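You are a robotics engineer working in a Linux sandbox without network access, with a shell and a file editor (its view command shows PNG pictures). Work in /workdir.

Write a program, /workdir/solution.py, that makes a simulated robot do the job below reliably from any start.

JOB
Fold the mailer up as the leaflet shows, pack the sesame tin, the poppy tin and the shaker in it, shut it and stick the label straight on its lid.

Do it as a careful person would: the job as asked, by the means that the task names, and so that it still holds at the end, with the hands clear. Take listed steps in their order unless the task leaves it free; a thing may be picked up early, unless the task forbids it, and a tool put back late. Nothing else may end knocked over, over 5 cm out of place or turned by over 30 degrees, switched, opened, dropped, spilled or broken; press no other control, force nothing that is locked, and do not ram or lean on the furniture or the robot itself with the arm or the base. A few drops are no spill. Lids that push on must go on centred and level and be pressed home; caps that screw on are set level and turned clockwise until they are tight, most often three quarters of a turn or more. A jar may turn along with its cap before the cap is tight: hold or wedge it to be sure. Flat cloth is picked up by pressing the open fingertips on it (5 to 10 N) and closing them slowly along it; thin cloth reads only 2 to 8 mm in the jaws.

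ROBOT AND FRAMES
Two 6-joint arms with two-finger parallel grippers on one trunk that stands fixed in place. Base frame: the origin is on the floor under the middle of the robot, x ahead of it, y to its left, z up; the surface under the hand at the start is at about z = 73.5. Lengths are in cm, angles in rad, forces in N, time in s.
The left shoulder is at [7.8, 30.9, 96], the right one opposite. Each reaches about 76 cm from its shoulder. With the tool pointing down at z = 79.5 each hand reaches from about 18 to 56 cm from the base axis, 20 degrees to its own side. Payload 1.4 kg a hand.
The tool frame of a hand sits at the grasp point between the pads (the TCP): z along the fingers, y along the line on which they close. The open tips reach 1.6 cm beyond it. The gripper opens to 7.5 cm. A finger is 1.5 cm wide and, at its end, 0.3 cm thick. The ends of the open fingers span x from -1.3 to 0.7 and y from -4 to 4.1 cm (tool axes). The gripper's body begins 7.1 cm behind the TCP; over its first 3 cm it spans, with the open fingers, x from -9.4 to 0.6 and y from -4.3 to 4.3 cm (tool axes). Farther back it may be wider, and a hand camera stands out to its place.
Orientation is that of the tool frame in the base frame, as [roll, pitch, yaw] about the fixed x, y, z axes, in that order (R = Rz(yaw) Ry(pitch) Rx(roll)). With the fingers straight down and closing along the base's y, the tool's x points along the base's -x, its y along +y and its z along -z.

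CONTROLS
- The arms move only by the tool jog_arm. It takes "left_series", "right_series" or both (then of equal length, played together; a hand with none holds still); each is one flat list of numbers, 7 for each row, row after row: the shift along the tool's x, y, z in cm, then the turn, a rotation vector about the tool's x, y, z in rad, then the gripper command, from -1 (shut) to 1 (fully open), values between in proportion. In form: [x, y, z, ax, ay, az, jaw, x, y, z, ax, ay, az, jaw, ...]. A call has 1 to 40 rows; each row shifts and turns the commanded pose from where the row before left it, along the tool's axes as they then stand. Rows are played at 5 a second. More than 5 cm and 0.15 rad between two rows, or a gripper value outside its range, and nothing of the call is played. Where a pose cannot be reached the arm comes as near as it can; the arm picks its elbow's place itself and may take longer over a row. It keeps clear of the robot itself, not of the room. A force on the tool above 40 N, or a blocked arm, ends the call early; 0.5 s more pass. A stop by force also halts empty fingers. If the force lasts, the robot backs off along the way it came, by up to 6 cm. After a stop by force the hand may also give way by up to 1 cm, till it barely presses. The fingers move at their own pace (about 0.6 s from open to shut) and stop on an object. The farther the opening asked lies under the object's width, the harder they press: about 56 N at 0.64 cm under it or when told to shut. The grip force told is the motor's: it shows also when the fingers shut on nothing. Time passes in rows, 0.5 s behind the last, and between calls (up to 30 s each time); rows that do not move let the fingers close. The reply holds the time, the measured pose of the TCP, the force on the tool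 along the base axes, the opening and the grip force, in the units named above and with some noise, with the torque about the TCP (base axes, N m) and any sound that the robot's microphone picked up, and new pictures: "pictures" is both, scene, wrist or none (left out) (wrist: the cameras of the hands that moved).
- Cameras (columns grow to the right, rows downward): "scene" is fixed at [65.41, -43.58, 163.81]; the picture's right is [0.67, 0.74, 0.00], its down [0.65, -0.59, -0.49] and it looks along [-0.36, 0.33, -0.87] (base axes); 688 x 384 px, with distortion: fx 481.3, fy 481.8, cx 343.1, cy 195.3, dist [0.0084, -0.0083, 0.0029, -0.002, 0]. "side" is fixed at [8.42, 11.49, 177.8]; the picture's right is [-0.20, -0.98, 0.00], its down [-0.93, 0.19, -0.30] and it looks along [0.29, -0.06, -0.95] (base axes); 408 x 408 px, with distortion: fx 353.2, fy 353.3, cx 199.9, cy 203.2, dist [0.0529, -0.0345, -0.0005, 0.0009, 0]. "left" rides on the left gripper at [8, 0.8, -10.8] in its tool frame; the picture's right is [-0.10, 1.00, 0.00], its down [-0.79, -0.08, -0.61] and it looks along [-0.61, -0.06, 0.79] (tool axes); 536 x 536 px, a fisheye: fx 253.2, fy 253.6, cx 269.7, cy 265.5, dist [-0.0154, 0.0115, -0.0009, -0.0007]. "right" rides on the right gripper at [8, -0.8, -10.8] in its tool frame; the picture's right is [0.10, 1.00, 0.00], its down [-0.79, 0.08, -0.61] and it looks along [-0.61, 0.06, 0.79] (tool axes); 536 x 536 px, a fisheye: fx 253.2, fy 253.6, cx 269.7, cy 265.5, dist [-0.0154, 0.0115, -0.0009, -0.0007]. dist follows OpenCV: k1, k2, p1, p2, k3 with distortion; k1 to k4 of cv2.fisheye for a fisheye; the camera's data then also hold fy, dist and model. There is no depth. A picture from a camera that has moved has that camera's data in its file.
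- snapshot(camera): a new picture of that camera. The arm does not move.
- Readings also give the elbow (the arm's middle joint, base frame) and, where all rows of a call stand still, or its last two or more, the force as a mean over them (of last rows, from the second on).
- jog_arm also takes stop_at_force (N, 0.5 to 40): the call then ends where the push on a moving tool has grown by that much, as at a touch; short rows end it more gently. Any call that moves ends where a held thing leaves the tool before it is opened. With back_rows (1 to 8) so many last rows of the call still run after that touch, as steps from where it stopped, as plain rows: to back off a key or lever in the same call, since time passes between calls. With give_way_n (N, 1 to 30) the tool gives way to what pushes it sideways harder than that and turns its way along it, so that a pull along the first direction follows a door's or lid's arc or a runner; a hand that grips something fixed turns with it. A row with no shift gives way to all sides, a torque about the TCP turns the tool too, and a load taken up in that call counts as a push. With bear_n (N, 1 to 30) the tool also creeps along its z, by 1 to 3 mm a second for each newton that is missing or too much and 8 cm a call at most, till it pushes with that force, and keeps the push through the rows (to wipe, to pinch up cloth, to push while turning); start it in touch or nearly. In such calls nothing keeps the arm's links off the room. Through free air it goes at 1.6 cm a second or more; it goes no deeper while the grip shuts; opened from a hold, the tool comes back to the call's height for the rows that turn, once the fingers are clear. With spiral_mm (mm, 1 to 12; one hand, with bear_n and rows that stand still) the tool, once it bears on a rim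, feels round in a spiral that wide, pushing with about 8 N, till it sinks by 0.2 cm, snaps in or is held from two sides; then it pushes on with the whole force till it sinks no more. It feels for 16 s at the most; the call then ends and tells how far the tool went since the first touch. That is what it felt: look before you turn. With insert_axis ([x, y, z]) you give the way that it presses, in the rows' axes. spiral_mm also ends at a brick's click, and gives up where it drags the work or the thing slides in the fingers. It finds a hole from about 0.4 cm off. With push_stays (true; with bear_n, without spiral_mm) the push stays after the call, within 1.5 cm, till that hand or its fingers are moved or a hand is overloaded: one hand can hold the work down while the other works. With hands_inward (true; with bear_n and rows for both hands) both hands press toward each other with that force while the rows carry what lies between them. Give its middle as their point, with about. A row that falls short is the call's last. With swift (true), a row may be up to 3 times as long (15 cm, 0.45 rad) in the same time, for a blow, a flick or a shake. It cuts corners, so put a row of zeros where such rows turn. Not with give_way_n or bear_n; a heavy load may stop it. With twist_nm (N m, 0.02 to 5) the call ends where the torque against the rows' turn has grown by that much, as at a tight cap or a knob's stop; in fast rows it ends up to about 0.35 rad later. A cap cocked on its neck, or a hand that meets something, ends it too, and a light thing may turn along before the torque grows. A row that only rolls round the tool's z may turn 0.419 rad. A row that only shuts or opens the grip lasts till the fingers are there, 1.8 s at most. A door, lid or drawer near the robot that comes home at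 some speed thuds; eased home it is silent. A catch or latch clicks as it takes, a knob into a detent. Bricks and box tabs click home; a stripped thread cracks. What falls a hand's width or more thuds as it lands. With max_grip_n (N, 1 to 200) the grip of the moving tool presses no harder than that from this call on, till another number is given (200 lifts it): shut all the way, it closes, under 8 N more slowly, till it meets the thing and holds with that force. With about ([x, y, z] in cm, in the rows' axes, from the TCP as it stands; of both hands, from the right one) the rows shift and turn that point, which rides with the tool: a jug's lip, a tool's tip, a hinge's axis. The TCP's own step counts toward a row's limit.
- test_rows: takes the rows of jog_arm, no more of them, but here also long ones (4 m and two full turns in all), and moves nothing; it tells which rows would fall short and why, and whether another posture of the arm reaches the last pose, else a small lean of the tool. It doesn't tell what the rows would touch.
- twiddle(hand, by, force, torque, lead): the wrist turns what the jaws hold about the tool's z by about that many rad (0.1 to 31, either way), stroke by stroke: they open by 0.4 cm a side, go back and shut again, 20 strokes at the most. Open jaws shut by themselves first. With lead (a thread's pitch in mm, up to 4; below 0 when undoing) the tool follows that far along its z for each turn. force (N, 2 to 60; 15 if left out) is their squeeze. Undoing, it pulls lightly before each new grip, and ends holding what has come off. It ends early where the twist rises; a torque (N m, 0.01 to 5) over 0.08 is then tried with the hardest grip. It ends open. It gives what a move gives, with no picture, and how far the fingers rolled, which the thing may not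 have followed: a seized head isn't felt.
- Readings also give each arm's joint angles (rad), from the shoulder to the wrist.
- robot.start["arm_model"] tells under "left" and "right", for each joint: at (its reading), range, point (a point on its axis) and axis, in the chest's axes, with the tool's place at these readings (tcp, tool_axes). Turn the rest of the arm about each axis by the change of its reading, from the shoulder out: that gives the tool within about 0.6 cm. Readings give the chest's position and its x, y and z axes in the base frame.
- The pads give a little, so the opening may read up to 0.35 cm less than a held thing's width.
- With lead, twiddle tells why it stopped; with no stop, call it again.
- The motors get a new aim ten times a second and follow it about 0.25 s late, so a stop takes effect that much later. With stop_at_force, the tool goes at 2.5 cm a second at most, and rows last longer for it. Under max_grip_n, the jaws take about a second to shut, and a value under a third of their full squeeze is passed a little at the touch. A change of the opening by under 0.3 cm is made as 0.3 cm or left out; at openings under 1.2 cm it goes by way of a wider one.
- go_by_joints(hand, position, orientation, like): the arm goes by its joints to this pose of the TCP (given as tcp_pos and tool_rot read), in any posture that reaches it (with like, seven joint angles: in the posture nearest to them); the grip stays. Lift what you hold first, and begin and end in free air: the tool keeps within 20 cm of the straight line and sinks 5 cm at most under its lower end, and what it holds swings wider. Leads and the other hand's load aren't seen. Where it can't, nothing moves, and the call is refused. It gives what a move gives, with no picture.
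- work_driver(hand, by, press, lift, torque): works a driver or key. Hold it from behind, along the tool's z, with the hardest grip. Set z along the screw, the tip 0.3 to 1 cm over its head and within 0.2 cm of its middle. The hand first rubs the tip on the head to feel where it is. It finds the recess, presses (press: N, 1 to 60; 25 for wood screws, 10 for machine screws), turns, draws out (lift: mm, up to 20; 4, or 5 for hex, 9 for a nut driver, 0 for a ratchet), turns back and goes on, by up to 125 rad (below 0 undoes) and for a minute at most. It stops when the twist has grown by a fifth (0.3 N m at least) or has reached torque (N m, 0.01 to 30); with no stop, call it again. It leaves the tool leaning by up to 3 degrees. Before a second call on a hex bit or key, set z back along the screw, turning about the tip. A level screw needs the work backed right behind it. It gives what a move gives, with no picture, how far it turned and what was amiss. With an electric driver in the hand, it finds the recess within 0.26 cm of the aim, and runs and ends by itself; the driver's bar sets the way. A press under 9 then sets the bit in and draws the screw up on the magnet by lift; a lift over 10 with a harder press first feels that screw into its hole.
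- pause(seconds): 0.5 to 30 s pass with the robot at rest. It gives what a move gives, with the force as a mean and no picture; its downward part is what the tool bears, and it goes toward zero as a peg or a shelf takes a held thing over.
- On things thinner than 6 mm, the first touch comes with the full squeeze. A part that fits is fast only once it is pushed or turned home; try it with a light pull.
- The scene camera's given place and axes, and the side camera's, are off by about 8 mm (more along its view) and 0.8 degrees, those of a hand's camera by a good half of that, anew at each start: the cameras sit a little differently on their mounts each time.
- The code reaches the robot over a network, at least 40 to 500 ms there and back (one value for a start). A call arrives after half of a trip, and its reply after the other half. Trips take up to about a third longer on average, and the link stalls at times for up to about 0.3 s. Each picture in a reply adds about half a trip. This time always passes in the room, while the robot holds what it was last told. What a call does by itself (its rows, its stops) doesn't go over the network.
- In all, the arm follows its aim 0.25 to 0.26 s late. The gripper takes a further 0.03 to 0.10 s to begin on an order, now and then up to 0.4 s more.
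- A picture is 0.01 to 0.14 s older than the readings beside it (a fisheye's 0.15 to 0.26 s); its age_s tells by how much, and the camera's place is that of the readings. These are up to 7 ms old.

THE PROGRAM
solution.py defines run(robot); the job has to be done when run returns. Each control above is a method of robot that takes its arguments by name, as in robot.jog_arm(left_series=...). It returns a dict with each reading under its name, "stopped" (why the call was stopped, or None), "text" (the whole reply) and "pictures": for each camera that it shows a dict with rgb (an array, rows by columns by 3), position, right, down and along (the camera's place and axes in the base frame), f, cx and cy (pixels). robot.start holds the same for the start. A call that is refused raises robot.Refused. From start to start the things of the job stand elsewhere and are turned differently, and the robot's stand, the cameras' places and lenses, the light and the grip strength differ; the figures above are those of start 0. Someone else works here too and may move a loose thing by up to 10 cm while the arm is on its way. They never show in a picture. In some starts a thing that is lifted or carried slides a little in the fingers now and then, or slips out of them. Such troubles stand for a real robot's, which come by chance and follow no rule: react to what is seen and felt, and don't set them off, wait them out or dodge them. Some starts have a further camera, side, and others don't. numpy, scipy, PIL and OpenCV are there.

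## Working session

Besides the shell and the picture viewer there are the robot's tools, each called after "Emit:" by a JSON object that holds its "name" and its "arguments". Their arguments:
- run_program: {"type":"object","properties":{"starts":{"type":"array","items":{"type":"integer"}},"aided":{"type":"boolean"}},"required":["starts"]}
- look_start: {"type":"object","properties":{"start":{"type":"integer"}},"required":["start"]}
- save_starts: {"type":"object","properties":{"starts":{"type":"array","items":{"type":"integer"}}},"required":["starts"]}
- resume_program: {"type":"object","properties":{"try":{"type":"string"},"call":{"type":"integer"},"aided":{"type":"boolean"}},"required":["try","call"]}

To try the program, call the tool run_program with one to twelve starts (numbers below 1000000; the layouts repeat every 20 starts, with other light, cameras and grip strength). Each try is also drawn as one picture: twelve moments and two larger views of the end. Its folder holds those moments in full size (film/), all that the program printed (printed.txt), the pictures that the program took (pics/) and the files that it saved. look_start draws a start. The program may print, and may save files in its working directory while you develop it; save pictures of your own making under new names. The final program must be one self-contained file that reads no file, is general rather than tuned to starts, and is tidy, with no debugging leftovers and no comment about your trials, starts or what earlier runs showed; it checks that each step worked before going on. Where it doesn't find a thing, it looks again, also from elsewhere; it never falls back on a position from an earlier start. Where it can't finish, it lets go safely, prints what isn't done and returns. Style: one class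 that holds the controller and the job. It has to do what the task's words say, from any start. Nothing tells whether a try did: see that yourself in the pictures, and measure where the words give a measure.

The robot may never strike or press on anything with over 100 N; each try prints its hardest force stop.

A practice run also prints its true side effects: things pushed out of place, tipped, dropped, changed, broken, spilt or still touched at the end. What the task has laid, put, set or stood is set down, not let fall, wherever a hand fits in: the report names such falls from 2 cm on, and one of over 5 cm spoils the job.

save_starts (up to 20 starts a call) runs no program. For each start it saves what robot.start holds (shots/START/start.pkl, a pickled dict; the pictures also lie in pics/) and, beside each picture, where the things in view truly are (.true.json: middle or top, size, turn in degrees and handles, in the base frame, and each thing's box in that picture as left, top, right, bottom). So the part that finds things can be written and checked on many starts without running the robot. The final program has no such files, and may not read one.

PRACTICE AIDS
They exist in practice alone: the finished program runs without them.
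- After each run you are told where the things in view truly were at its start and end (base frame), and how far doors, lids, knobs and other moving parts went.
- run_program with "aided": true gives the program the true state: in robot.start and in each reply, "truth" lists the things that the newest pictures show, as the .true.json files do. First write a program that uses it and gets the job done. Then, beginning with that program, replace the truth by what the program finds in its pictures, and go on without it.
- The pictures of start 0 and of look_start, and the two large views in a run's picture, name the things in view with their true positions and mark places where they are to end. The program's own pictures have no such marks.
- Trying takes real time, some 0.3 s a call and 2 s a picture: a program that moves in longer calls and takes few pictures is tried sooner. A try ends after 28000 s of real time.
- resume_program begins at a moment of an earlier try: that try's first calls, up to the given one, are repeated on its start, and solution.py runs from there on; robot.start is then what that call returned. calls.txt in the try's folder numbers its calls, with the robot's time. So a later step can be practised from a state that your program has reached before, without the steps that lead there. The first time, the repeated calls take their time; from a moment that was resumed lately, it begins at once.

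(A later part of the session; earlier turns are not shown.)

```bash
cd /workdir/dev; cat src/b_vision.py src/c_finders.py; sed -n 218,264p src/a_geometry.py | head -5; cat ed.py
```

```text
# ---------------------------------------------------------------- pictures

def make_view(picture):
    """A picture with its camera and its colours, measured against the blue of the table."""
    axes = Rotation.from_matrix(np.c_[picture["right"], picture["down"], picture["along"]])
    view = SimpleNamespace(
        pose=pose(picture["position"], axes.as_matrix()), dist=np.array(picture["dist"]),
        focal=np.array([picture["f"], picture["fy"]]), fisheye=picture["model"] == "fisheye",
        centre=np.array([picture["cx"], picture["cy"]]),
        rgb=cv2.GaussianBlur(np.asarray(picture["rgb"], "f4"), (0, 0), .8) + 4)
    red, green, blue = np.moveaxis(np.log(view.rgb), 2, 0)
    magenta, warmth, value = red + blue - 2 * green, red - blue, view.rgb.max(2)
    table = (warmth < -.17) & (abs(magenta) < .12) & (value > 60)
    usual = [np.median(channel[table]) if table.sum() > 2000 else default
             for channel, default in ((magenta, 0), (warmth, -.28), (value, 150))]
    view.magenta, view.warmth, view.light = magenta - usual[0], warmth - usual[1], value / usual[2]
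    off_blue = view.warmth - 1.4 * view.magenta
    grey = (off_blue > .15) & (view.magenta < .25) & ((off_blue < .42) | (view.light < .5))
    hidden = cv2.morphologyEx((grey | (view.light < .25)).astype("u1"), cv2.MORPH_OPEN, disc(2))
    # 1 on card, -1 on what lies behind it, 0 where the robot may be in the way.
    view.card = np.clip((view.magenta - .19) / .12, -1, 1) * (1 - cv2.dilate(hidden, disc(1)))
    view.coarse = cv2.blur(view.card, (3, 3))[1::3, 1::3].copy()
    return view


def disc(radius):
    return cv2.getStructuringElement(cv2.MORPH_ELLIPSE, (2 * radius + 1,) * 2)


def project(view, points):
    """The pixels at which a camera sees points."""
    x, y, z = np.moveaxis((points - view.pose[:3, 3]) @ view.pose[:3, :3], -1, 0)
    k = view.dist
    if view.fisheye:
        radius = np.hypot(x, y) + 1e-9
        angle = np.minimum(np.arctan2(radius, z), 2)
        gain = angle * np.polyval([*k[3::-1], 1], angle ** 2) / radius
        x, y = x * gain, y * gain
    else:
        x, y = x / z, y / z
        square = x * x + y * y
        gain = np.polyval([k[4], k[1], k[0], 1], square) + 2 * k[2] * y + 2 * k[3] * x
        x, y = x * gain + k[3] * square, y * gain + k[2] * square
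    return np.stack([x, y], -1) * view.focal + view.centre


def pick(image, pixels):
    """An image's values on a 2-D array of pixels; zero outside of it."""
    return cv2.remap(np.asarray(image, "f4"), pixels.astype("f4"), None, cv2.INTER_LINEAR)


def silhouette(pixels, size):
    """The mask that the panels cover, given the pixels of their outline points."""
    mask = np.zeros(size, "u1")
    for outline in np.split(np.rint(pixels * 16).astype("i4"), RIM_STARTS):
        cv2.fillPoly(mask, [outline], 1, shift=4)
    return mask


def coverage(views, shape):
    """How many coarse pixels of card a shape covers, less those of background."""
    points = rim_points(shape)
    return sum(np.vdot(view.coarse, silhouette((project(view, points) - 1) / 3, view.coarse.shape))
               for view in views)


def search_shape(views, shape, spread):
    """Coarse fit: change the values named in `spread` till the model covers the card best."""
    def score(trial):
        return coverage(views, trial) - 2 * sum(((trial[key] - shape[key]) / spread[key]) ** 2
                                                for key in spread)

    best, top = shape, score(shape)
    for stride in (2, 1, .5, .25, .12):
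        improved = True
        while improved:
            improved = False
            for key in spread:
                for sign in (1, -1):
                    trial = {**best, key: best[key] + sign * stride * spread[key]}
                    value = score(trial)
                    if value > top + 1:
                        best, top, improved = trial, value, True
                        break
    return best


def match_outline(view, shape, reach):
    """Find the card's edge within `reach` pixels of the model's silhouette.

    Gives the matched outline points, their outward normals in the picture, the offsets along
    these, and how many points could have been matched.
    """
    points = rim_points(shape, view.pose[:3, 3])
    pixels = project(view, points)
    along = np.einsum("nij,nj->ni", panel_frames(shape)[RIM_PANEL, :3, :3], RIM_DIRECTION)
    normals = (project(view, points + .01 * along) - pixels) @ [[0, 1], [-1, 0]]
    normals /= np.linalg.norm(normals, axis=1, keepdims=True) + 1e-12
    cover = pick(silhouette(pixels, view.card.shape),
                 pixels[:, None] + np.array([-4, -2, 2, 4])[:, None] * normals[:, None])
    outward = cover @ [.5, .5, -.5, -.5]
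    normals *= np.sign(outward)[:, None]
    steps = np.arange(-reach - 3, reach + 4)
    lines = pick(view.card, pixels[:, None] + steps[:, None] * normals[:, None])
    split = np.argmax((np.cumsum(lines, 1) - .05 * abs(steps))[:, 2:-3], 1) + 2
    near = np.take_along_axis(lines, split[:, None] + np.arange(-2, 4), 1)
    across = steps[split, None] + np.arange(-5, 5)
    tint = pick(view.rgb, pixels[:, None] + across[..., None] * normals[:, None]) @ [1, -2, 1]
    inside, outside = tint[:, :2].mean(1), tint[:, -2:].mean(1)
    filled = (tint[:, 2:-2].mean(1) - outside) / np.maximum(inside - outside, 5)
    offsets = steps[split] - 3.5 + 6 * np.clip(filled, 0, 1)
    visible = (abs(outward) > .9) & ~RIM_CORNER
    found = visible & (near[:, :2].mean(1) > .5) & (near[:, 4:].mean(1) < -.5)
    open_to_view = visible & (lines[:, reach:reach + 7] != 0).all(1)
    return np.flatnonzero(found), normals[found], offsets[found], np.sum(open_to_view | found)


def refine_shape(views, shape, spread, expected):
    """Fine fit of the values named in `spread` to the card's edges.

    Gives the shape, the uncertainty of each value, and the number and share of outline points
    that agree with the pictures.
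    """
    keys = list(spread)
    prior = np.array([spread[key] ** -2. for key in keys])
    for reach in (16, 12, 8, 6, 4, 4, 3, 3):
        normal = np.diag(prior)
        pull = prior * [expected[key] - shape[key] for key in keys]
        points = rim_points(shape)
        moved = np.array([rim_points({**shape, key: shape[key] + .01}) for key in keys])
        agreeing = total = 0
        for view in views:
            index, normals, offsets, count = match_outline(view, shape, reach)
            slope = np.sum((project(view, moved[:, index]) - project(view, points[index]))
                           * normals, 2) / .01
            weight = .2 / (1 + (offsets / (reach / 3)) ** 2)
            normal += slope * weight @ slope.T
            pull += slope * weight @ offsets
            agreeing, total = agreeing + len(index), total + count
        change = np.linalg.solve(normal, pull)
        shape = {**shape, **{key: shape[key] + step for key, step in zip(keys, change)}}
    doubt = dict(zip(keys, np.sqrt(np.diag(np.linalg.inv(normal)))))
    return SimpleNamespace(shape=shape, doubt=doubt, points=agreeing, share=agreeing / max(total, 1))


# ---------------------------------------------------------------- the other things

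# Diameter, height, place across the box (v) and a test for the colour that marks it.
GOODS = {
    "sesame tin": (5.4, 2.4, -5.7, lambda view: (view.magenta < -.2) & (view.warmth > .65)),
    "poppy tin": (5.4, 2.4, .4, lambda view: (view.warmth < -.22) & (view.light > .25)),
    "shaker": (4.4, 3.4, 6., lambda view: (view.magenta < -.45) & (view.warmth < .2)),
}
GRIP_HEIGHT = 2.35
LABEL = np.array([4.5, 3.])                 # half length and half width
LABEL_V = -2.3                              # where the leaflet shows it on the lid
FEEDER = np.array([[-2.1, -6, -1], [9.7, 6, 7.5]])      # corners, from below the label's middle
LEAFLET_HALF, LEAFLET_LEAN = 21, 30
WORK_AREA, MAP_STEP = (10, 88, -58, 66), .5


def plane(area, height, step):
    """A grid of points over (x from, x to, y from, y to), at a height above the table."""
    x, y = np.arange(area[0], area[1], step), np.arange(area[2], area[3], step)
    return np.stack(np.broadcast_arrays(x[:, None], y[None], TABLE + height), -1)


def around(place, reach):
    return place[0] - reach, place[0] + reach, place[1] - reach, place[1] + reach


def roundness(view, grid, diameter, step):
    """For each point of a level grid, how well (0 to 1) a circle around it shows."""
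    along_x, along_y = np.gradient(np.log(pick(view.rgb, project(view, grid)) + 10), step, axis=(0, 1))
    edges = np.sum((along_x + 1j * along_y) ** 2, 2)
    edges /= abs(edges) + .1
    span = np.arange(-int(3.2 / step), int(3.2 / step) + 1) * step
    offset = span[:, None] + 1j * span[None]
    ring = np.exp(-((abs(offset) - diameter / 2 + .15) / .25) ** 2 + 2j * np.angle(offset))
    ring /= abs(ring).sum()
    return sum(cv2.filter2D(part(edges), -1, part(ring)) for part in (np.real, np.imag))


def find_container(view, name, area, floor=0, step=.2):
    """A standing tin or shaker, by its colour and its two rims, as (how well it shows, x, y)."""
    diameter, height, _, marked = GOODS[name]
    top = plane(area, floor + height, step)
    near = disc(int((diameter / 2 + 1) / step)) * step ** 2
    coloured = cv2.filter2D(pick(marked(view), project(view, top)), -1, near) > .6
    if not coloured.any():
        return 0, 0, 0
    score = coloured * (roundness(view, top, diameter, step)
                        + .7 * roundness(view, top - height * Z, diameter, step))
    best = np.unravel_index(score.argmax(), score.shape)
    return score[best], *top[best][:2]


def find_label(view, area, height, step=.1):
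    """The label lying level at a height, as (misfit in cm, x, y, heading), or None."""
    grid = plane(area, height, step)
    white = (view.light > 1) & (view.warmth > .14) & (abs(view.magenta) < .15)
    mask = (pick(white, project(view, grid)) > .5).astype("u1")
    mask = cv2.morphologyEx(mask, cv2.MORPH_CLOSE, disc(4))
    found = []
    for contour in cv2.findContours(mask, cv2.RETR_EXTERNAL, cv2.CHAIN_APPROX_NONE)[0]:
        if 38 < cv2.contourArea(contour) * step ** 2 < 75:
            rim = grid[contour[:, 0, 1], contour[:, 0, 0], :2]

            def misfit(guess):
                local = (rim - guess[:2]) @ rz(guess[2])[:2, :2]
                return (abs(local) - LABEL).max(1) - .3 * np.tanh(guess[3])

            for heading in (-60, 0, 60):
                fit = least_squares(misfit, [*rim.mean(0), heading, 0], loss="cauchy", f_scale=.15)
                found.append((np.percentile(abs(fit.fun), 75), *fit.x[:2], (fit.x[2] + 90) % 180 - 90))
    return min(found) if found and min(found)[0] < .2 else None


def map_table(views):
    """A map of the work area that tells where bare table (or flat card) was seen."""
    grid = plane(WORK_AREA, 0, MAP_STEP)
    return sum(pick((abs(view.warmth - 1.4 * view.magenta) < .14) & (view.light > .5),
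                    project(view, grid)) for view in views) > 1.5


def is_bare(table, points):
    """The map's values at a 2-D array of points."""
    return pick(table, (points[..., 1::-1] - WORK_AREA[2::-2]) / MAP_STEP)


def find_leaflet(table):
    """The frame at the middle of the leaflet's foot: where bare table ends over its width."""
    foot = np.linspace(-LEAFLET_HALF, LEAFLET_HALF, 43)[:, None] * Y
    beside = np.array([[u, v * (LEAFLET_HALF + 1), 0] for u in range(1, 8) for v in (-1, 1)])
    frames = np.array([on_table(x, y, yaw) for x in np.arange(50, 80, .7)
                       for y in range(-30, 31, 2) for yaw in range(-14, 15, 2)])

    def share(points):
        return is_bare(table, apply(frames[:, None], points)).mean(1)

    return frames[np.argmax(share(foot - .7 * X) - share(foot + .7 * X) + .5 * share(beside))]


def calibrate(shots, shape):
    """Fit both arms' errors and the blank's place to wrist pictures of the flat blank.

    A shot holds the hand, its joints, the camera's nominal mount, the view, and outline points
    of the blank with the pixels where they show. Gives errors, place and each shot's misfit.
    """
    def unpack(values):
        return ({hand: ERROR_MEAN + ERROR_SPREAD * part
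                 for hand, part in zip(HANDS, np.split(values[3:], 2))}, on_table(*values[:3]))

    def misfits(values):
        errors, blank = unpack(values)
        for shot in shots:
            error = errors[shot.hand]
            bent = shot.joints + np.radians(error[:6] + error[6:12] * shot.load)
            shot.view.pose = forward(shot.hand, bent) @ camera_mount(shot.mount, error)
        return np.array([(project(shot.view, apply(blank, shot.points)) - shot.pixels).ravel()
                         for shot in shots])

    values = np.r_[[shape[key] for key in PLACE], np.zeros(2 * len(ERROR_MEAN))]
    weights = np.ones((len(shots), 1))
    for _ in range(3):
        values = least_squares(lambda trial: np.r_[(.5 * weights * misfits(trial)).ravel(), trial[3:]],
                               values, method="lm", xtol=1e-4).x
        misfit = misfits(values).std(1)
        weights = 1 / (1 + (misfit[:, None] / (3 * np.median(misfit))) ** 2)
    return unpack(values)[0], values[:3], misfit


def box_distance(points, corners):
    """Signed distance of points from a box that is given by two corners."""
    beyond = np.maximum(corners[0] - points, points - corners[1])
    return np.linalg.norm(np.maximum(beyond, 0), axis=-1) + np.minimum(beyond.max(-1), 0)


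TRUNK = (np.array([[-20, -60, 79], [16.2, 60, 86.5]]), np.array([[-20, -8, 0], [13.1, 8, 200]]))


def arm_balls(hand, joints, widths):
    """Centres and radii of balls that cover a gripper and its wrist in a series of postures."""
    at, turns, tool = links(hand, joints)
    balls = [(at[4] + 4 * turns[3][..., 2], 4), (at[3], 4), (apply(tool, [8.3, .8 * hand, -12.4]), 2.4)]
    for side in (-1, 1):
        jaw = tool[..., :3, 1] * side * widths[..., None] / 2
        for x, y, z, radius in ((0, .15, 1.3, .4), (-1.2, .4, -.8, 1.2), (-4, .8, -2.6, 1),
                                (-8, .8, -3.8, .8), (0, 1, -4.5, 1)):
            balls.append((apply(tool, [x, side * y, z]) + jaw, radius))
        balls += [(apply(tool, [x, side * 2.8, -8.5]), 1.8) for x in (-1, -8)]
    centres, radii = zip(*balls)
    return np.stack(centres, -2), np.array(radii)


                                  [(u, side * v) for u, v in outline])
    return panels


def sample_outlines(panels, step=.7):
import glob
def sub(old,new,count=1):
    hits=[p for p in glob.glob('/workdir/dev/src/*.py')+['/workdir/dev/harness.py'] if old in open(p).read()]
    assert len(hits)==1,(hits,old[:80]);s=open(hits[0]).read();assert s.count(old)==count,(s.count(old),old[:80]);open(hits[0],'w').write(s.replace(old,new))
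def redef(name,new):
    """replace a function or method"""
    import re
    for p in glob.glob('/workdir/dev/src/*.py'):
        s=open(p).read();m=re.search(r'^( *)def '+name+r'\(',s,re.M)
        if m:
            e=re.search(r'\n\n+ {0,%d}\S'%len(m[1]),s[m.start():]);end=m.start()+e.start() if e else len(s.rstrip())
            open(p,'w').write(s[:m.start()]+new.strip('\n')+s[end:] if new.strip() else s[:m.start()]+s[end:].lstrip('\n'));return
    raise KeyError(name)
```

```bash
cd /workdir/dev; python3 tab.py 061,062 9 roll_side 4 l,LOW,LWT,LIW; echo; python3 tab.py 061,062 10 roll_side 5 r,ROW,RWT,RIW
```

```text
0 [-.2 .5 .2] 98: [.1 .1 .3]4.8 8 0 0 | [-.2 -.3 0].2 8 0 0 | [-.6 -.1 -.5].3 4 0 0 | [.2 .1 .5]2.9 4 0 0
1 [-.2 -.2 .1] 81: [-.3 -.1 .3]4.8 89 78 7 | [.7 -.2 .6].8 89 70 111 | [-.2 -.2 -.6]1.0 89 84 96 C C | [.2 -.1 .1]3.0 89 84 96
2 [.1 -.2 .7] 75: [0 -.2 -.1]4.9 90 83 8 | [.9 -.3 .6].9 90 70 110 | [-.2 -.3 -.6]1.0 90 84 97 C C | [.1 -.1 0]3.0 90 84 97
4 [-.2 -.3 0] 72: [0 -.2 .1]4.8 90 81 8 | [.9 -.2 .7].8 90 70 110 | [-.2 -.2 -.5].9 90 84 96 C C | [.1 -.1 .1]3.0 90 84 96
6 [-.3 .1 -.6] 76: [.1 -.1 .4]4.8 90 70 7 | [1.1 -.1 .9].8 90 70 111 | [-.1 -.2 -.7]1.0 90 84 96 C C | [.2 .2 .3]3.0 90 84 96
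7 [.9 .3 -.1] 96: [0 .1 .1]4.9 0 0 0 | [.2 -.1 -.1].2 0 0 0 | [-.5 .1 -.8].3 0 0 0 | [-.1 0 .2]3.0 0 0 0
9 [.2 1 1.1] 82: [.2 -.2 .3]4.8 90 78 8 | [1 -.2 .8].9 90 71 109 | [-.2 -.5 -.6]1.0 90 84 96 C C | [.3 -.2 .2]3.0 90 84 96
10 [-.3 .7 .4] 78: [.1 -.1 .6]4.8 88 81 6 | [1 -.3 1.1].9 90 70 110 | [-.3 -.2 -.5].9 90 84 97 C C | [.1 .1 .3]3.0 90 84 97
11 [-.2 -.5 -1.1] 81: [.2 -.3 .5]4.8 90 64 12 | [1.2 -.1 .9].8 90 58 121 | [-.4 -.2 -.7]1.0 90 58 121 | [.1 .2 .2]3.0 90 36 69
13 [-.8 .5 0] 95: [-.1 -.2 -.1]4.8 0 0 0 | [-.1 -.5 -.4].2 0 0 0 | [-.7 -.2 -.5].3 0 0 0 | [0 -.3 .1]3.0 0 0 0
14 [-1.4 .5 1] 82: [-.1 -.1 0]4.8 89 79 18 | [.7 -.2 .4].8 89 71 109 | [-.4 -.4 -.5].9 89 84 97 C C | [.3 -.1 0]3.0 89 84 97
15 [-.1 1.6 1.8] 82: [0 -.2 .2]4.8 91 81 8 | [.8 -.2 .7].8 91 70 110 | [-.4 -.2 -.5].9 91 84 97 C C | [0 .1 .3]3.0 91 84 97
16 [-.6 .3 .7] 91: [.2 -.3 .7]4.8 90 71 6 | [1.2 -.4 1.2].8 90 68 112 | [-.1 -.5 -.5].9 90 85 96 C C | [.1 -.1 .2]3.0 90 85 96
17 [-.7 .1 0] 74: [.2 .1 .5]4.8 89 78 7 | [1.1 0 .9].8 89 70 110 | [-.2 .2 -.5]1.0 89 85 96 C C | [.2 .3 .1]3.0 89 85 96
18 [-.4 .2 .1] 75: [-.1 -.1 .2]4.8 90 81 7 | [.7 0 .8].9 90 71 109 | [-.3 -.2 -.5]1.0 90 85 96 C C | [.1 .1 .2]3.0 90 85 96
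19 [-.7 .1 .2] 80: [.1 -.1 .2]4.8 90 84 7 | [1 -.1 .7].8 90 71 109 | [.1 -.2 -.3].9 90 83 97 C C | [.3 0 .2]3.0 90 83 97

1 [-.2 -.2 -.1] 92: [.2 .2 .1]4.8 90 89 8 | [.6 .3 1.1].9 90 75 105 | [1 .6 .5].9 90 89 92 C C STOP | [-.8 -.2 -.6]3.2 90 89 90 | [-.6 0 -.6].8 90 89 92
2 [.2 -.3 .6] 86: [.6 .3 .9]4.8 90 66 6 | [1.2 .7 1.3]1.5 90 78 90 | [2.3 1.2 1]1.8 90 78 90 STOP | [.9 1.2 3.8]3.4 79 34 83 STOP | [-.1 1.8 -.1]3.2 88 57 98 STOP
4 [0 -.2 -.3] 83: [.1 0 .4]4.8 90 82 7 | [.8 .2 1.1].8 90 68 112 | [-.1 .2 -.4].9 90 86 95 C C | [0 0 .1]3.1 90 86 95
6 [0 0 -.5] 87: [.2 0 .6]4.6 90 81 7 | [.9 .2 1.3].8 90 69 111 | [.9 .3 .5].9 90 84 96 C C STOP | [-.9 -.2 -.7]3.2 90 84 96 | [-.6 -.1 -.6].8 90 84 96
9 [.4 .9 1.7] 90: [.4 .5 .5]4.8 90 72 8 | [1 .4 1.3].9 90 69 111 | [-.2 .1 -.4]1.0 90 85 95 C C | [.1 .1 .1]3.0 90 85 95
10 [0 .6 1.3] 86: [.2 .2 .3]4.8 90 76 7 | [.7 .1 .9].8 90 70 110 | [.7 .2 0].9 90 85 95 C C STOP | [-.8 -.5 -.6]1.6 90 85 95 | [-.7 -.1 -.6].8 90 85 95
14 [-1.3 .3 .3] 93: [.4 .4 .4]4.8 90 84 7 | [.8 .5 1.2].8 90 69 111 | [.9 .8 .3].9 90 86 95 C C STOP | [-.7 -.2 -.6]1.6 90 86 95 | [-.6 0 -.6].8 90 86 95
15 [.1 1.4 2.7] 90: [.1 .4 .8]4.8 90 56 7 | [.6 .7 .9]1.4 90 74 95 | [.7 .4 0]1.8 90 76 95 | [.2 .1 .1]3.0 90 76 103 | [-.1 -.2 -.2]1.6 90 78 101
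16 [-.5 0 .3] 99: [.5 .5 .6]4.8 90 76 7 | [1.1 .6 1.3].8 90 70 110 | [.2 .5 -.2].9 90 86 94 C C | [.3 0 .3]3.0 90 86 94
17 [-.5 .1 0] 82: [.3 .3 .3]4.8 90 86 7 | [.8 .5 .8].8 90 76 105 | [.1 .4 -.4].9 90 86 94 C C | [.1 -.1 .2]3.1 90 86 94
18 [-.4 .1 .7] 86: [.2 .2 .3]4.8 90 77 7 | [.8 .4 .9].9 90 71 109 | [.8 .4 0].9 90 85 96 C C STOP | [-.6 -.4 -.6]1.6 90 85 96 | [-.7 -.2 -.6].8 90 85 96
19 [-.6 -.1 .5] 91: [.1 .3 .2]4.8 90 79 7 | [.7 .3 1.1].9 90 69 111 | [.7 .5 0].9 90 86 95 C C STOP | [-.8 -.4 -.5]1.6 90 86 95 | [-.8 -.1 -.5].8 90 86 95
```

```bash
cd /workdir/dev; V=1 W=400 ./sh.py 062:1 c92-95; V=1 W=400 ./sh.py 062:10 c86-89;  V=1 W=400 ./sh.py 062:17 c82-85; V=1 W=400 ./sh.py 062:15 c90-93; grep -h -A12 "^94 " ../runs/062_start1/calls.txt | cut -c1-300 | head -3
```

```text
#### 062_start1
92 roll_side_wall r[.2 -11 3.4]e[.2 .2 .1]w4.8 RIW=8 ROW=90 RWT=89
93 roll_side_wall r[.6 -10.2 3]e[.6 .3 1.1]w0.9 RFE=90 RIW=105 RWT=75
94 roll_side_wall !! heard: click, click stopped in row 8 (right hand): the force on the tool passed its limit at 40 N (the readings are from after the [2.0, 1.6, -.4] r[1 -9.9 1.5]e[1 .6 .5]w0.9 M=(42.7,15.3,-12,1) RIW=92 RWT=89
FAIL roll the right side wall stopped in row 8 (right hand): the force on the tool passed its limit at 40 N (the readings are from after the stop); the commanded pose is now the measured one
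95 let_go l[-3.2 10.8 7.2]e[-.5 .1 -.4]w2.9 r[-3.1 -10.8 5.5]e[-.8 -.7 -.6]w3.0 M=(42.3,15.3,-13,0)
#### 062_start10
86 roll_side_wall r[.2 -11 3.6]e[.2 .2 .3]w4.8 RBE=90 RIW=7 ROW=90 RWT=76
87 roll_side_wall r[.7 -10.4 2.8]e[.7 .1 .9]w0.8 RFE=90 RIW=110 RWT=70
88 roll_side_wall !! heard: click, click stopped in row 8 (right hand): the force on the tool passed its limit at 40 N (the readings are from after the [.3, -.4, .0] r[.7 -10.3 1]e[.7 .2 0]w0.9 M=(41.5,6.2,-2,1) RIW=95 RWT=85
FAIL roll the right side wall stopped in row 8 (right hand): the force on the tool passed its limit at 40 N (the readings are from after the stop); the commanded pose is now the measured one
89 let_go l[-3.4 10.4 7.5]e[-.6 0 -.4]w2.9 r[-3.1 -10.8 5.4]e[-.6 -.4 -.2]w2.9 M=(41.5,6.2,-2,0)
#### 062_start17
82 roll_side_wall r[.3 -10.9 3.6]e[.3 .3 .3]w4.8 RIW=7 ROW=90 RWT=86
83 roll_side_wall r[.8 -10 2.7]e[.8 .5 .8]w0.8 M=(42.1,8.4,1,0) RFE=90 RIW=105 RWT=76
84 roll_side_wall !! heard: click, click r[.1 -10.1 .6]e[.1 .4 -.4]w0.9 RIW=94 RWT=86
85 roll_side_wall r[-.9 -10.6 10.2]e[.1 -.1 .2]w3.1
#### 062_start15
90 roll_side_wall r[.1 -10.8 4.1]e[.1 .4 .8]w4.8 RBE=91 RIW=7 ROW=90 RWT=56
91 roll_side_wall r[.6 -9.8 2.8]e[.6 .7 .9]w1.4 M=(39.5,7.4,-12,0) RFE=91 RIW=95 RWT=74
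92 roll_side_wall r[.7 -10.1 1]e[.7 .4 0]w1.8 RBE=89 RFE=89 RWT=76
93 roll_side_wall r[-.8 -10.4 10.1]e[.2 .1 .1]w3.0 RIW=103
FAIL roll the right side wall the tabs didn't click
94 498.4 s jog_arm
95 501.4 s jog_arm
96 503.8 s jog_arm
```

```bash
cd /workdir/dev; python3 tab.py 061,062 5 'crease_front|confirm|guarded|act' 8 FW; echo; python3 tab.py 062 9 'roll_side' 3 FW,BW,LFE,LBE; ./sh.py 062:11 5-5
```

```text
0 [-.2 .3 -.1] 70: 54 | 54 | 80 | 139 | 86
1 [-.5 -.1 -.4] 50: 55 | 55 | 55 | 55 | 55 | 55 | 55 | 81
2 [.1 -.3 -.1] 49: 53 | 53 | 53 | 53 | 53 | 78 | 139 | 86
4 [-.3 -.3 -.5] 45: 54 | 54 | 54 | 81 | 139 | 86 | 86
6 [-.4 0 -.7] 50: 55 | 55 | 55 | 55 | 55 | 80 | 140 | 85
7 [1 -.1 -.9] 72: 54 | 54 | 78 | 139 | 87
9 [.3 .8 1.3] 55: 54 | 54 | 54 | 80 | 140 | 87 | 87
10 [-.2 .5 1.2] 51: 54 | 54 | 54 | 80 | 138 | 87 | 87
11 [-.5 -.4 -1.7] 54: 54 | 54 | 54 | 82 | 138 | 78 | 78
13 [-.8 0 .5] 68: 55 | 55 | 81 | 140 | 78
14 [-1.5 .3 1] 54: 55 | 55 | 55 | 55 | 55 | 55 | 55 | 79
15 [.1 1.2 2.2] 55: 54 | 54 | 54 | 77 | 134 | 84 | 84
16 [-.6 -.1 -.1] 60: 54 | 54 | 80 | 139 | 87
17 [-.6 0 .1] 45: 54 | 54 | 54 | 54 | 54 | 79 | 138 | 86
18 [-.5 .1 .6] 49: 53 | 53 | 53 | 53 | 53 | 77 | 139 | 86
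19 [-.8 0 .1] 49: 54 | 54 | 54 | 54 | 54 | 54 | 54 | 79

1 [-.2 -.2 .1] 81: 89 89 103 91 | 89 89 90 91 | 89 89 90 91 C C
2 [.1 -.2 .7] 75: 86 88 101 91 | 86 88 90 91 | 86 88 90 91 C C
4 [-.2 -.3 0] 72: 87 88 101 90 | 87 88 90 90 | 87 88 90 90 C C
6 [-.3 .1 -.6] 76: 86 89 103 89 | 86 89 90 89 | 86 89 90 89 C C
9 [.2 1 1.1] 82: 88 87 103 91 | 88 87 90 91 | 88 87 90 91 C C
10 [-.3 .7 .4] 78: 89 87 103 91 | 89 87 90 91 | 89 87 90 91 C C
11 [-.2 -.5 -1.1] 81: 79 87 103 89 | 79 87 90 89 | 79 87 90 89
14 [-1.4 .5 1] 82: 86 87 98 91 | 86 87 90 91 | 86 87 90 91 C C
15 [-.1 1.6 1.8] 82: 84 86 101 95 | 84 86 90 90 | 84 86 90 90 C C
17 [-.7 .1 0] 74: 86 88 103 91 | 86 88 90 91 | 86 88 90 91 C C
18 [-.4 .2 .1] 75: 86 87 103 90 | 86 87 90 90 | 86 87 90 90 C C
19 [-.7 .1 .2] 80: 88 88 103 91 | 88 88 90 91 | 88 88 90 91 C C
#### 062_start11
== 5 crease the front wall call 53 t 274 585 | P[35 6.5 -10.5]
54 confirm | S339 .78 [-.3 -.3 -1.9]
55 act M=(35,7.9,-5,0) | S512 .98 [-.4 -.4 -1.1] | P[34.6 7.5 -6.1]
56 confirm BW=43 | S351 .79 [-.4 -.4 -1]
57 confirm re[0 .6 .7]w0.2 FW=82 M=(35.3,8.6,-4,3) | S320 .8 [-.1 -.4 -.6]
58 crease_front le[2 .2 0]w0.0 re[.6 -.1 -.2]w0.2 FW=138 LFE=-5 M=(37.2,8.1,-4,0) RFE=-5
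59 act BW=41 FW=78 LFE=1 M=(41.1,7.3,-19,0) RFE=-1
60 act | S472 .91 [-.5 -.6 -.7] FW=90~4/78? LFE=2~2/1 RFE=-1~3/-1
```

```bash
cd /workdir/dev; for r in 061 062; do ./sh.py $r 5-5 | grep -A1 -B1 -E "^[0-9]+ crease_front|^####" | grep -v -E "^--|^== |FW=..~" | sed -e 's/| S.*//' -e 's/[LR]FE=[-0-9]* *//g' -e 's/crease_front/cf/' -e 's/confirm//' | tr '\n' ' ' | sed 's/####/\n/g' | cut -c1-330; done
```

```text
 061_start0 73  re[.6 1.1 1]w0.3 FW=80 M=(35.6,4.6,-3,4)  74 cf re[.6 .6 .5]w0.3 BW=41 FW=139 M=(36.3,5,-3,0)  75 act FW=86 M=(37.6,5,-6,0)  
 061_start7 75  re[.8 1 1.2]w0.2 FW=78 M=(35.9,4.5,-3,4)  76 cf le[.5 .3 -.5]w0.0 re[.1 .4 .5]w0.2 BW=39 FW=139 M=(36.9,5.1,-1,0)  77 act FW=87 M=(37.2,5.1,-2,0)  
 061_start13 71  re[.3 1 1]w0.3 FW=81 M=(35.1,3.9,-6,3)  72 cf rw0.3 BW=40 FW=140 M=(35.7,3.7,-5,0)  73 act FW=78 M=(41.1,2.3,-24,0)  
 061_start16 63  re[.5 .8 .6]w0.2 FW=80 M=(35.3,4.2,-2,4)  64 cf rw0.2 BW=38 FW=139 M=(35.8,4.3,-1,0)  65 act FW=87 M=(36.7,4.4,-2,0)  

 062_start1 57  re[.3 .4 .6]w0.2 FW=81 M=(35,6.5,-3,3)  58 cf le[.7 .1 -.3]w0.0 rw0.2 BW=39 FW=140 M=(35.9,6.4,-3,0)  59 act FW=87 M=(36.2,6.5,-3,0)  
 062_start2 54  re[.5 .7 1.1]w0.3 FW=78 M=(35.7,4.5,-5,4)  55 cf re[.3 0 .5]w0.3 FW=139 M=(36.1,4.9,-5,0)  56 act FW=86 M=(38.2,4.5,-8,0)  
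 062_start4 48  re[.5 .5 .6]w0.2 BW=43 FW=81 M=(37,4.4,-5,2)  49 cf rw0.2 BW=40 FW=139 M=(37.6,4.4,-5,0)  50 act FW=86 M=(39.6,4.1,-8,0)  
 062_start6 55  re[.3 1.1 1.2]w0.2 FW=80 M=(35.1,4.4,-5,4)  56 cf re[.3 .5 .6]w0.2 BW=40 FW=140 M=(35.5,4.7,-5,0)  57 act FW=85 M=(37.5,4.3,-11,0) 
 062_start9 58  re[.4 .9 1]w0.3 FW=80 M=(34.7,4.6,-6,4)  59 cf re[.2 .2 .5]w0.3 BW=42 FW=140 M=(34.8,4.6,-6,0)  60 act FW=87 M=(36.1,4.3,-9,0)  
 062_start10 54  re[.6 1 .8]w0.2 FW=80 M=(36.7,4.5,0,3)  55 cf re[.7 .6 .4]w0.2 BW=39 FW=138 M=(37.3,4.7,1,0) 56 act re[-.4 -.3 -.5]w2.5 FW=87 M=(38,4.6,-6,0) 
 062_start11 57  re[0 .6 .7]w0.2 FW=82 M=(35.3,8.6,-4,3)  58 cf le[2 .2 0]w0.0 re[.6 -.1 -.2]w0.2 FW=138 M=(37.2,8.1,-4,0)  59 act BW=41 FW=78 M=(41.1,7.3,-19,0)  
 062_start14 61  re[.5 .8 1.3]w0.2 FW=79 M=(36.3,4.4,-5,4)  62 cf re[.1 .2 .5]w0.2 BW=40 FW=140 M=(36.6,4.5,-5,0)  63 act FW=85 M=(38.3,4.3,-10,0) 
 062_start15 58  re[.7 1 1.3]w0.2 FW=77 M=(36.7,4.3,-4,4)  59 cf le[1.2 -.5 .3]w0.0 re[.9 -.9 -1.1]w0.2 FW=134 M=(38.1,4.2,-7,0) 60 act BW=36 FW=84 M=(36,3.7,-27,0)  
 062_start17 50  re[.4 1 .6]w0.2 FW=79 M=(36.3,5.4,-4,4)  51 cf le[1.1 -.1 -.1]w0.0 re[.5 0 .1]w0.2 BW=41 FW=138 M=(37.8,5.1,-4,0)  52 act FW=86 M=(38.6,5.1,-4,0)  
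 062_start18 54  re[.6 .9 1.1]w0.3 FW=77 M=(35.8,4.2,-5,5)  55 cf rw0.3 BW=41 FW=139 M=(36.1,4.4,-5,0)  56 act FW=86 M=(38,4.2,-9,0)  
 062_start19 56  re[.5 1.2 1.2]w0.2 FW=79 M=(35.6,8,-3,4)  57 cf rw0.2 FW=139 M=(35.8,8.1,-4,0)  58 act FW=87 M=(37.1,8,-5,0)  
```

```bash
cd /workdir/dev; N=34 W=200 ./sh.py 062:15 12-12; python3 tab.py 061,062 12 'sweep_wing' 2 l,r,LLW,RLW,L,BW,M
```

```text
#### 062_start15
== 12 crease the lid call 121 t 586 1364 | P[41 6 0]
122 confirm | S388 .83 [0 1.6 2.1]
123 hold_front rw0.2 M=(38.4,7.6,-11,0) poppyt=(39.6,7.6,75,0) sesame=(38.7,2,75,0) shaker=(40.2,13.5,75.5,0)
124 act re[.2 .2 .5] M=(39.9,4.9,-2,0) poppyt=(41.1,5,75,0) sesame=(41.1,-.7,75,0) shaker=(40.8,10.9,75.5,0) | S461 .97 [.2 1.3 1.6] | P[40.1 6.2 -.4]
125 confirm | S389 .88 [.2 1.6 1.5]
126 hold_front rw0.2 M=(39.6,4.9,-3,0) poppyt=(40.8,5,75,0) sesame=(40.7,-.7,75,0) shaker=(40.5,10.9,75.5,0)
127 confirm rw0.2 | S362 .9 [.1 1.6 1.5]
128 sweep_wing le[0 .8 0]w0.6 LLW=172
129 sweep_wing le[0 .8 0]w0.6
130 confirm le[0 .7 -.2]w0.6 | S367 .92 [.2 1.5 1.6]
131 sweep_wing re[1.1 -.9 0]w0.0 L=2 M=(39.1,5.2,-7,0) RLW=20 poppyt=(40.1,5.2,75,0) sesame=(39.7,-.4,75,0) shaker=(40.3,11.3,75.5,0)
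FAIL crease the lid a wing didn't fold
132 let_go LLW=103 M=(38.9,5.5,-12,0) TF=2 poppyt=(40,5.5,75,0) sesame=(39,-.1,75,0) shaker=(40.7,11.6,75.5,0)
133 act | S440 .92 [.1 1.5 1.9] L=-4~3/2? TF=14~2/2? LLW=23~5/103 RLW=21~3/20 | P[41 6 0]
134 confirm | S363 .82 [.2 1.6 1.8]
135 hold_front rw0.2 M=(38.6,5.6,-13,1) poppyt=(39.7,5.6,75.1,1) sesame=(38.5,0,75.1,1) shaker=(40.5,11.7,75.6,1)
136 act M=(39.9,4.7,-2,0) poppyt=(41.1,4.9,75,0) sesame=(40.9,-.8,75,0) shaker=(40.7,11,75.5,0) | S427 .9 [.3 1.4 1.5] | P[40.2 6.1 -.5]
137 confirm | S361 .86 [.2 1.6 1.6]
138 hold_front rw0.2 M=(39.8,4.7,-3,1) poppyt=(40.9,4.9,75.1,1) sesame=(40.7,-.8,75.1,1) shaker=(40.6,11,75.6,1)
139 confirm rw0.2 | S333 .84 [.1 1.7 2]
140 sweep_wing le[0 .5 .2]w0.5 L=-1 LLW=172 M=(39.8,4.7,-3,0) poppyt=(40.9,4.9,75,0) sesame=(40.7,-.8,75,0) shaker=(40.6,11,75.5,0)
141 sweep_wing le[0 .5 .2]w0.5
142 confirm lw0.5 M=(39.7,4.5,-2,0) poppyt=(40.8,4.7,75,0) sesame=(40.6,-1,75,0) shaker=(40.4,10.8,75.5,0) | S389 .91 [.3 1.1 2.1]
143 sweep_wing re[.5 -.2 .4]w0.2 L=3 M=(39.6,4.5,-3,1) RLW=8 poppyt=(40.7,4.6,75.1,1) sesame=(40.5,-1,75.1,1) shaker=(40.5,10.8,75.6,1)
FAIL crease the lid a wing didn't fold
144 let_go L=0 LLW=104 M=(39.9,4.2,-4,0) RLW=14 poppyt=(41,4.4,75,0) sesame=(40.6,-1.3,75,0) shaker=(40.9,10.5,75.5,0)
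145 act | S434 .92 [.2 1.5 2] L=-7~3/0? TF=16~2/1? LLW=20~4/104 RLW=17~3/14 | P[40.1 5.7 -2]
146 confirm | S368 .84 [.2 1.6 1.9]
147 hold_front rw0.2 poppyt=(40.8,4.4,75,0) sesame=(40.4,-1.3,75,0) shaker=(40.7,10.5,75.5,0)
148 confirm rw0.2 | S326 .84 [.1 1.7 1.7]
149 sweep_wing le[-.1 .6 .3]w0.5 LLW=172
150 sweep_wing le[-.1 .6 .3]w0.5
151 confirm le[-.1 .5 .3]w0.5 | S368 .91 [.2 1.4 2.4]
152 sweep_wing re[1.3 -2.2 .4]w0.2 L=4 M=(40.1,4.1,-2,1) RLW=9 poppyt=(41.2,4.3,75.1,1) sesame=(41.1,-1.5,75.1,1) shaker=(40.9,10.4,75.6,1)
4 [-.2 -.2 -.4] 110: [0 .7 -.2].5  172 0 -1 90 (41.2,12.2,2,0) | [0 .7 -.2].5  172 0 -1 90 (41.2,12.2,2,0)
9 [.2 1.2 1.5] 117: [0 .7 0].5  172 0 0 89 (39.8,7.3,-1,0) | [0 .7 0].5  172 0 0 89 (39.8,7.3,-1,0)
15 [.1 1.6 1.5] 128: [0 .8 0].6  172 0 0 89 (39.6,4.9,-3,0) | [0 .8 0].6  172 0 0 89 (39.6,4.9,-3,0)
16 [-.7 .2 .8] 126: [.1 1 .2].4  172 0 0 89 (41.9,7.9,-2,0) | [.1 1 .1].4  172 0 0 89 (41.9,7.9,-2,0)
17 [-.8 .4 -.2] 109: [.2 .9 0].5  172 0 0 90 (41.6,8.4,2,0) | [.2 .9 0].5  172 0 0 90 (41.6,8.4,2,0)
```

```bash
cd /workdir/dev; G='sweep_wing r|sweep_wing !!|crease_flap' V=1 W=150 ./sh.py 062:4,9,17,15 12-12;  G='sweep_wing r|crease_flap' V=1 W=150 ./sh.py 061:16 12-12; G='CAL' W=300 ./sh.py 062:4,9,17,15,2; python3 vt.py 062:15 130r 130l 130s 142r
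```

```text
#### 062_start4
113 sweep_wing r[5.5 -7.8 13.6]e[.1 -1 .1]w0.6 M=(41.4,11.9,4,0) RLW=172 poppyt=(42.7,12.5,75,0) sesame=(43.2,6.3,75,0) shaker=(41.7,18.1,75.5,0)
114 crease_flap r[5.5 -1.9 20.1]e[-.2 .1 .1]w0.2 RLW=101
#### 062_start9
120 sweep_wing r[5.5 -7.6 13.6]e[.1 -.8 .1]w0.5 M=(39.8,7,-1,0) RLW=172 poppyt=(40.7,6.5,75,0) sesame=(41.1,.9,75,0) shaker=(40.3,12.7,75.5,0)
121 crease_flap r[5.5 -1.7 20.3]e[-.1 .3 .4]w0.2 RLW=101
#### 062_start17
112 sweep_wing r[5.2 -7.6 13.3]e[-.2 -.8 -.2]w0.5 RLW=172 sesame=(43,2.5,75,0)
113 crease_flap r[5.7 -2 19.7]e[0 0 -.2]w0.2 M=(41.7,7.8,4,0) RLW=101 sesame=(43.2,2.5,75,0) shaker=(42,13.9,75.5,0)
#### 062_start15
131 sweep_wing r[6.5 -7.7 13.5]e[1.1 -.9 0]w0.0 L=2 M=(39.1,5.2,-7,0) RLW=20 poppyt=(40.1,5.2,75,0) sesame=(39.7,-.4,75,0) shaker=(40.3,11.3,75.5,0)
143 sweep_wing r[5.9 -7 13.9]e[.5 -.2 .4]w0.2 L=3 M=(39.6,4.5,-3,1) RLW=8 poppyt=(40.7,4.6,75.1,1) sesame=(40.5,-1,75.1,1) shaker=(40.5,10.8,75.6,1)
152 sweep_wing r[6.7 -9 13.9]e[1.3 -2.2 .4]w0.2 L=4 M=(40.1,4.1,-2,1) RLW=9 poppyt=(41.2,4.3,75.1,1) sesame=(41.1,-1.5,75.1,1) shaker=(40.9,10.4,75.6,
161 sweep_wing r[5.8 -7.1 14.1]e[.4 -.3 .6]w0.2 L=3 M=(40.1,3.5,-5,0) RLW=8 sesame=(40.7,-2,75,0)
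170 sweep_wing r[5.9 -7.1 13.9]e[.5 -.3 .4]w0.2 L=3 RLW=9
#### 061_start16
129 sweep_wing r[5.9 -7.6 13.8]e[.5 -.8 .3]w0.6 M=(42.1,7.4,0,0) RLW=172 poppyt=(42.7,8,75,0) sesame=(42.5,1.8,75,0) shaker=(44.8,12.4,75.5,0)
130 crease_flap r[5.9 -1.8 20.2]e[.3 .2 .2]w0.2 RLW=100
#### 062_start4
(10) CAL [1 -.6 .2 -.6 1.7 1.1 0 0 0 .3 .4 .4 .2 .4 .3 .2 .3 0] [-.1 -.4 -.1 .8 .8 -2.6 0 0 .1 .4 .4 .4 -.1 -.1 -.1 0 .3 0]
#### 062_start9
(10) CAL [-1.9 -.4 -.1 .4 -1 -1.8 0 0 .1 .5 .3 .4 -.3 0 .1 .1 .2 0] [1.1 -1 -.2 -2.9 -1.5 2.2 0 0 0 .2 .2 .4 -.3 .1 .2 0 .1 0]
#### 062_start17
(10) CAL [.4 -.5 .1 .9 1 -3.9 0 0 .1 .5 .4 .4 -.3 -.4 .4 .4 .2 0] [0 -.5 -.1 1.1 -1.1 -1.3 0 0 .1 .5 .3 .4 0 -.4 .2 .2 0 0]
#### 062_start15
(10) CAL [-1.4 -.6 .1 1.2 2.9 -.8 0 0 .1 .5 .2 .4 -.4 0 .3 0 .1 0] [2.1 -.7 0 -4.7 -.8 1.5 0 0 0 .2 .5 .4 0 -.4 -.3 .4 -.1 0]
#### 062_start2
(10) CAL [-.5 -.4 -.2 -.5 -1.3 -1.6 0 0 .1 .5 .4 .4 -.2 -.1 -.1 -.1 .3 0] [1.1 -.4 -.4 -.9 2.3 -3.6 0 0 0 .3 .5 .4 -.6 .2 .6 -.2 .1 0]
```

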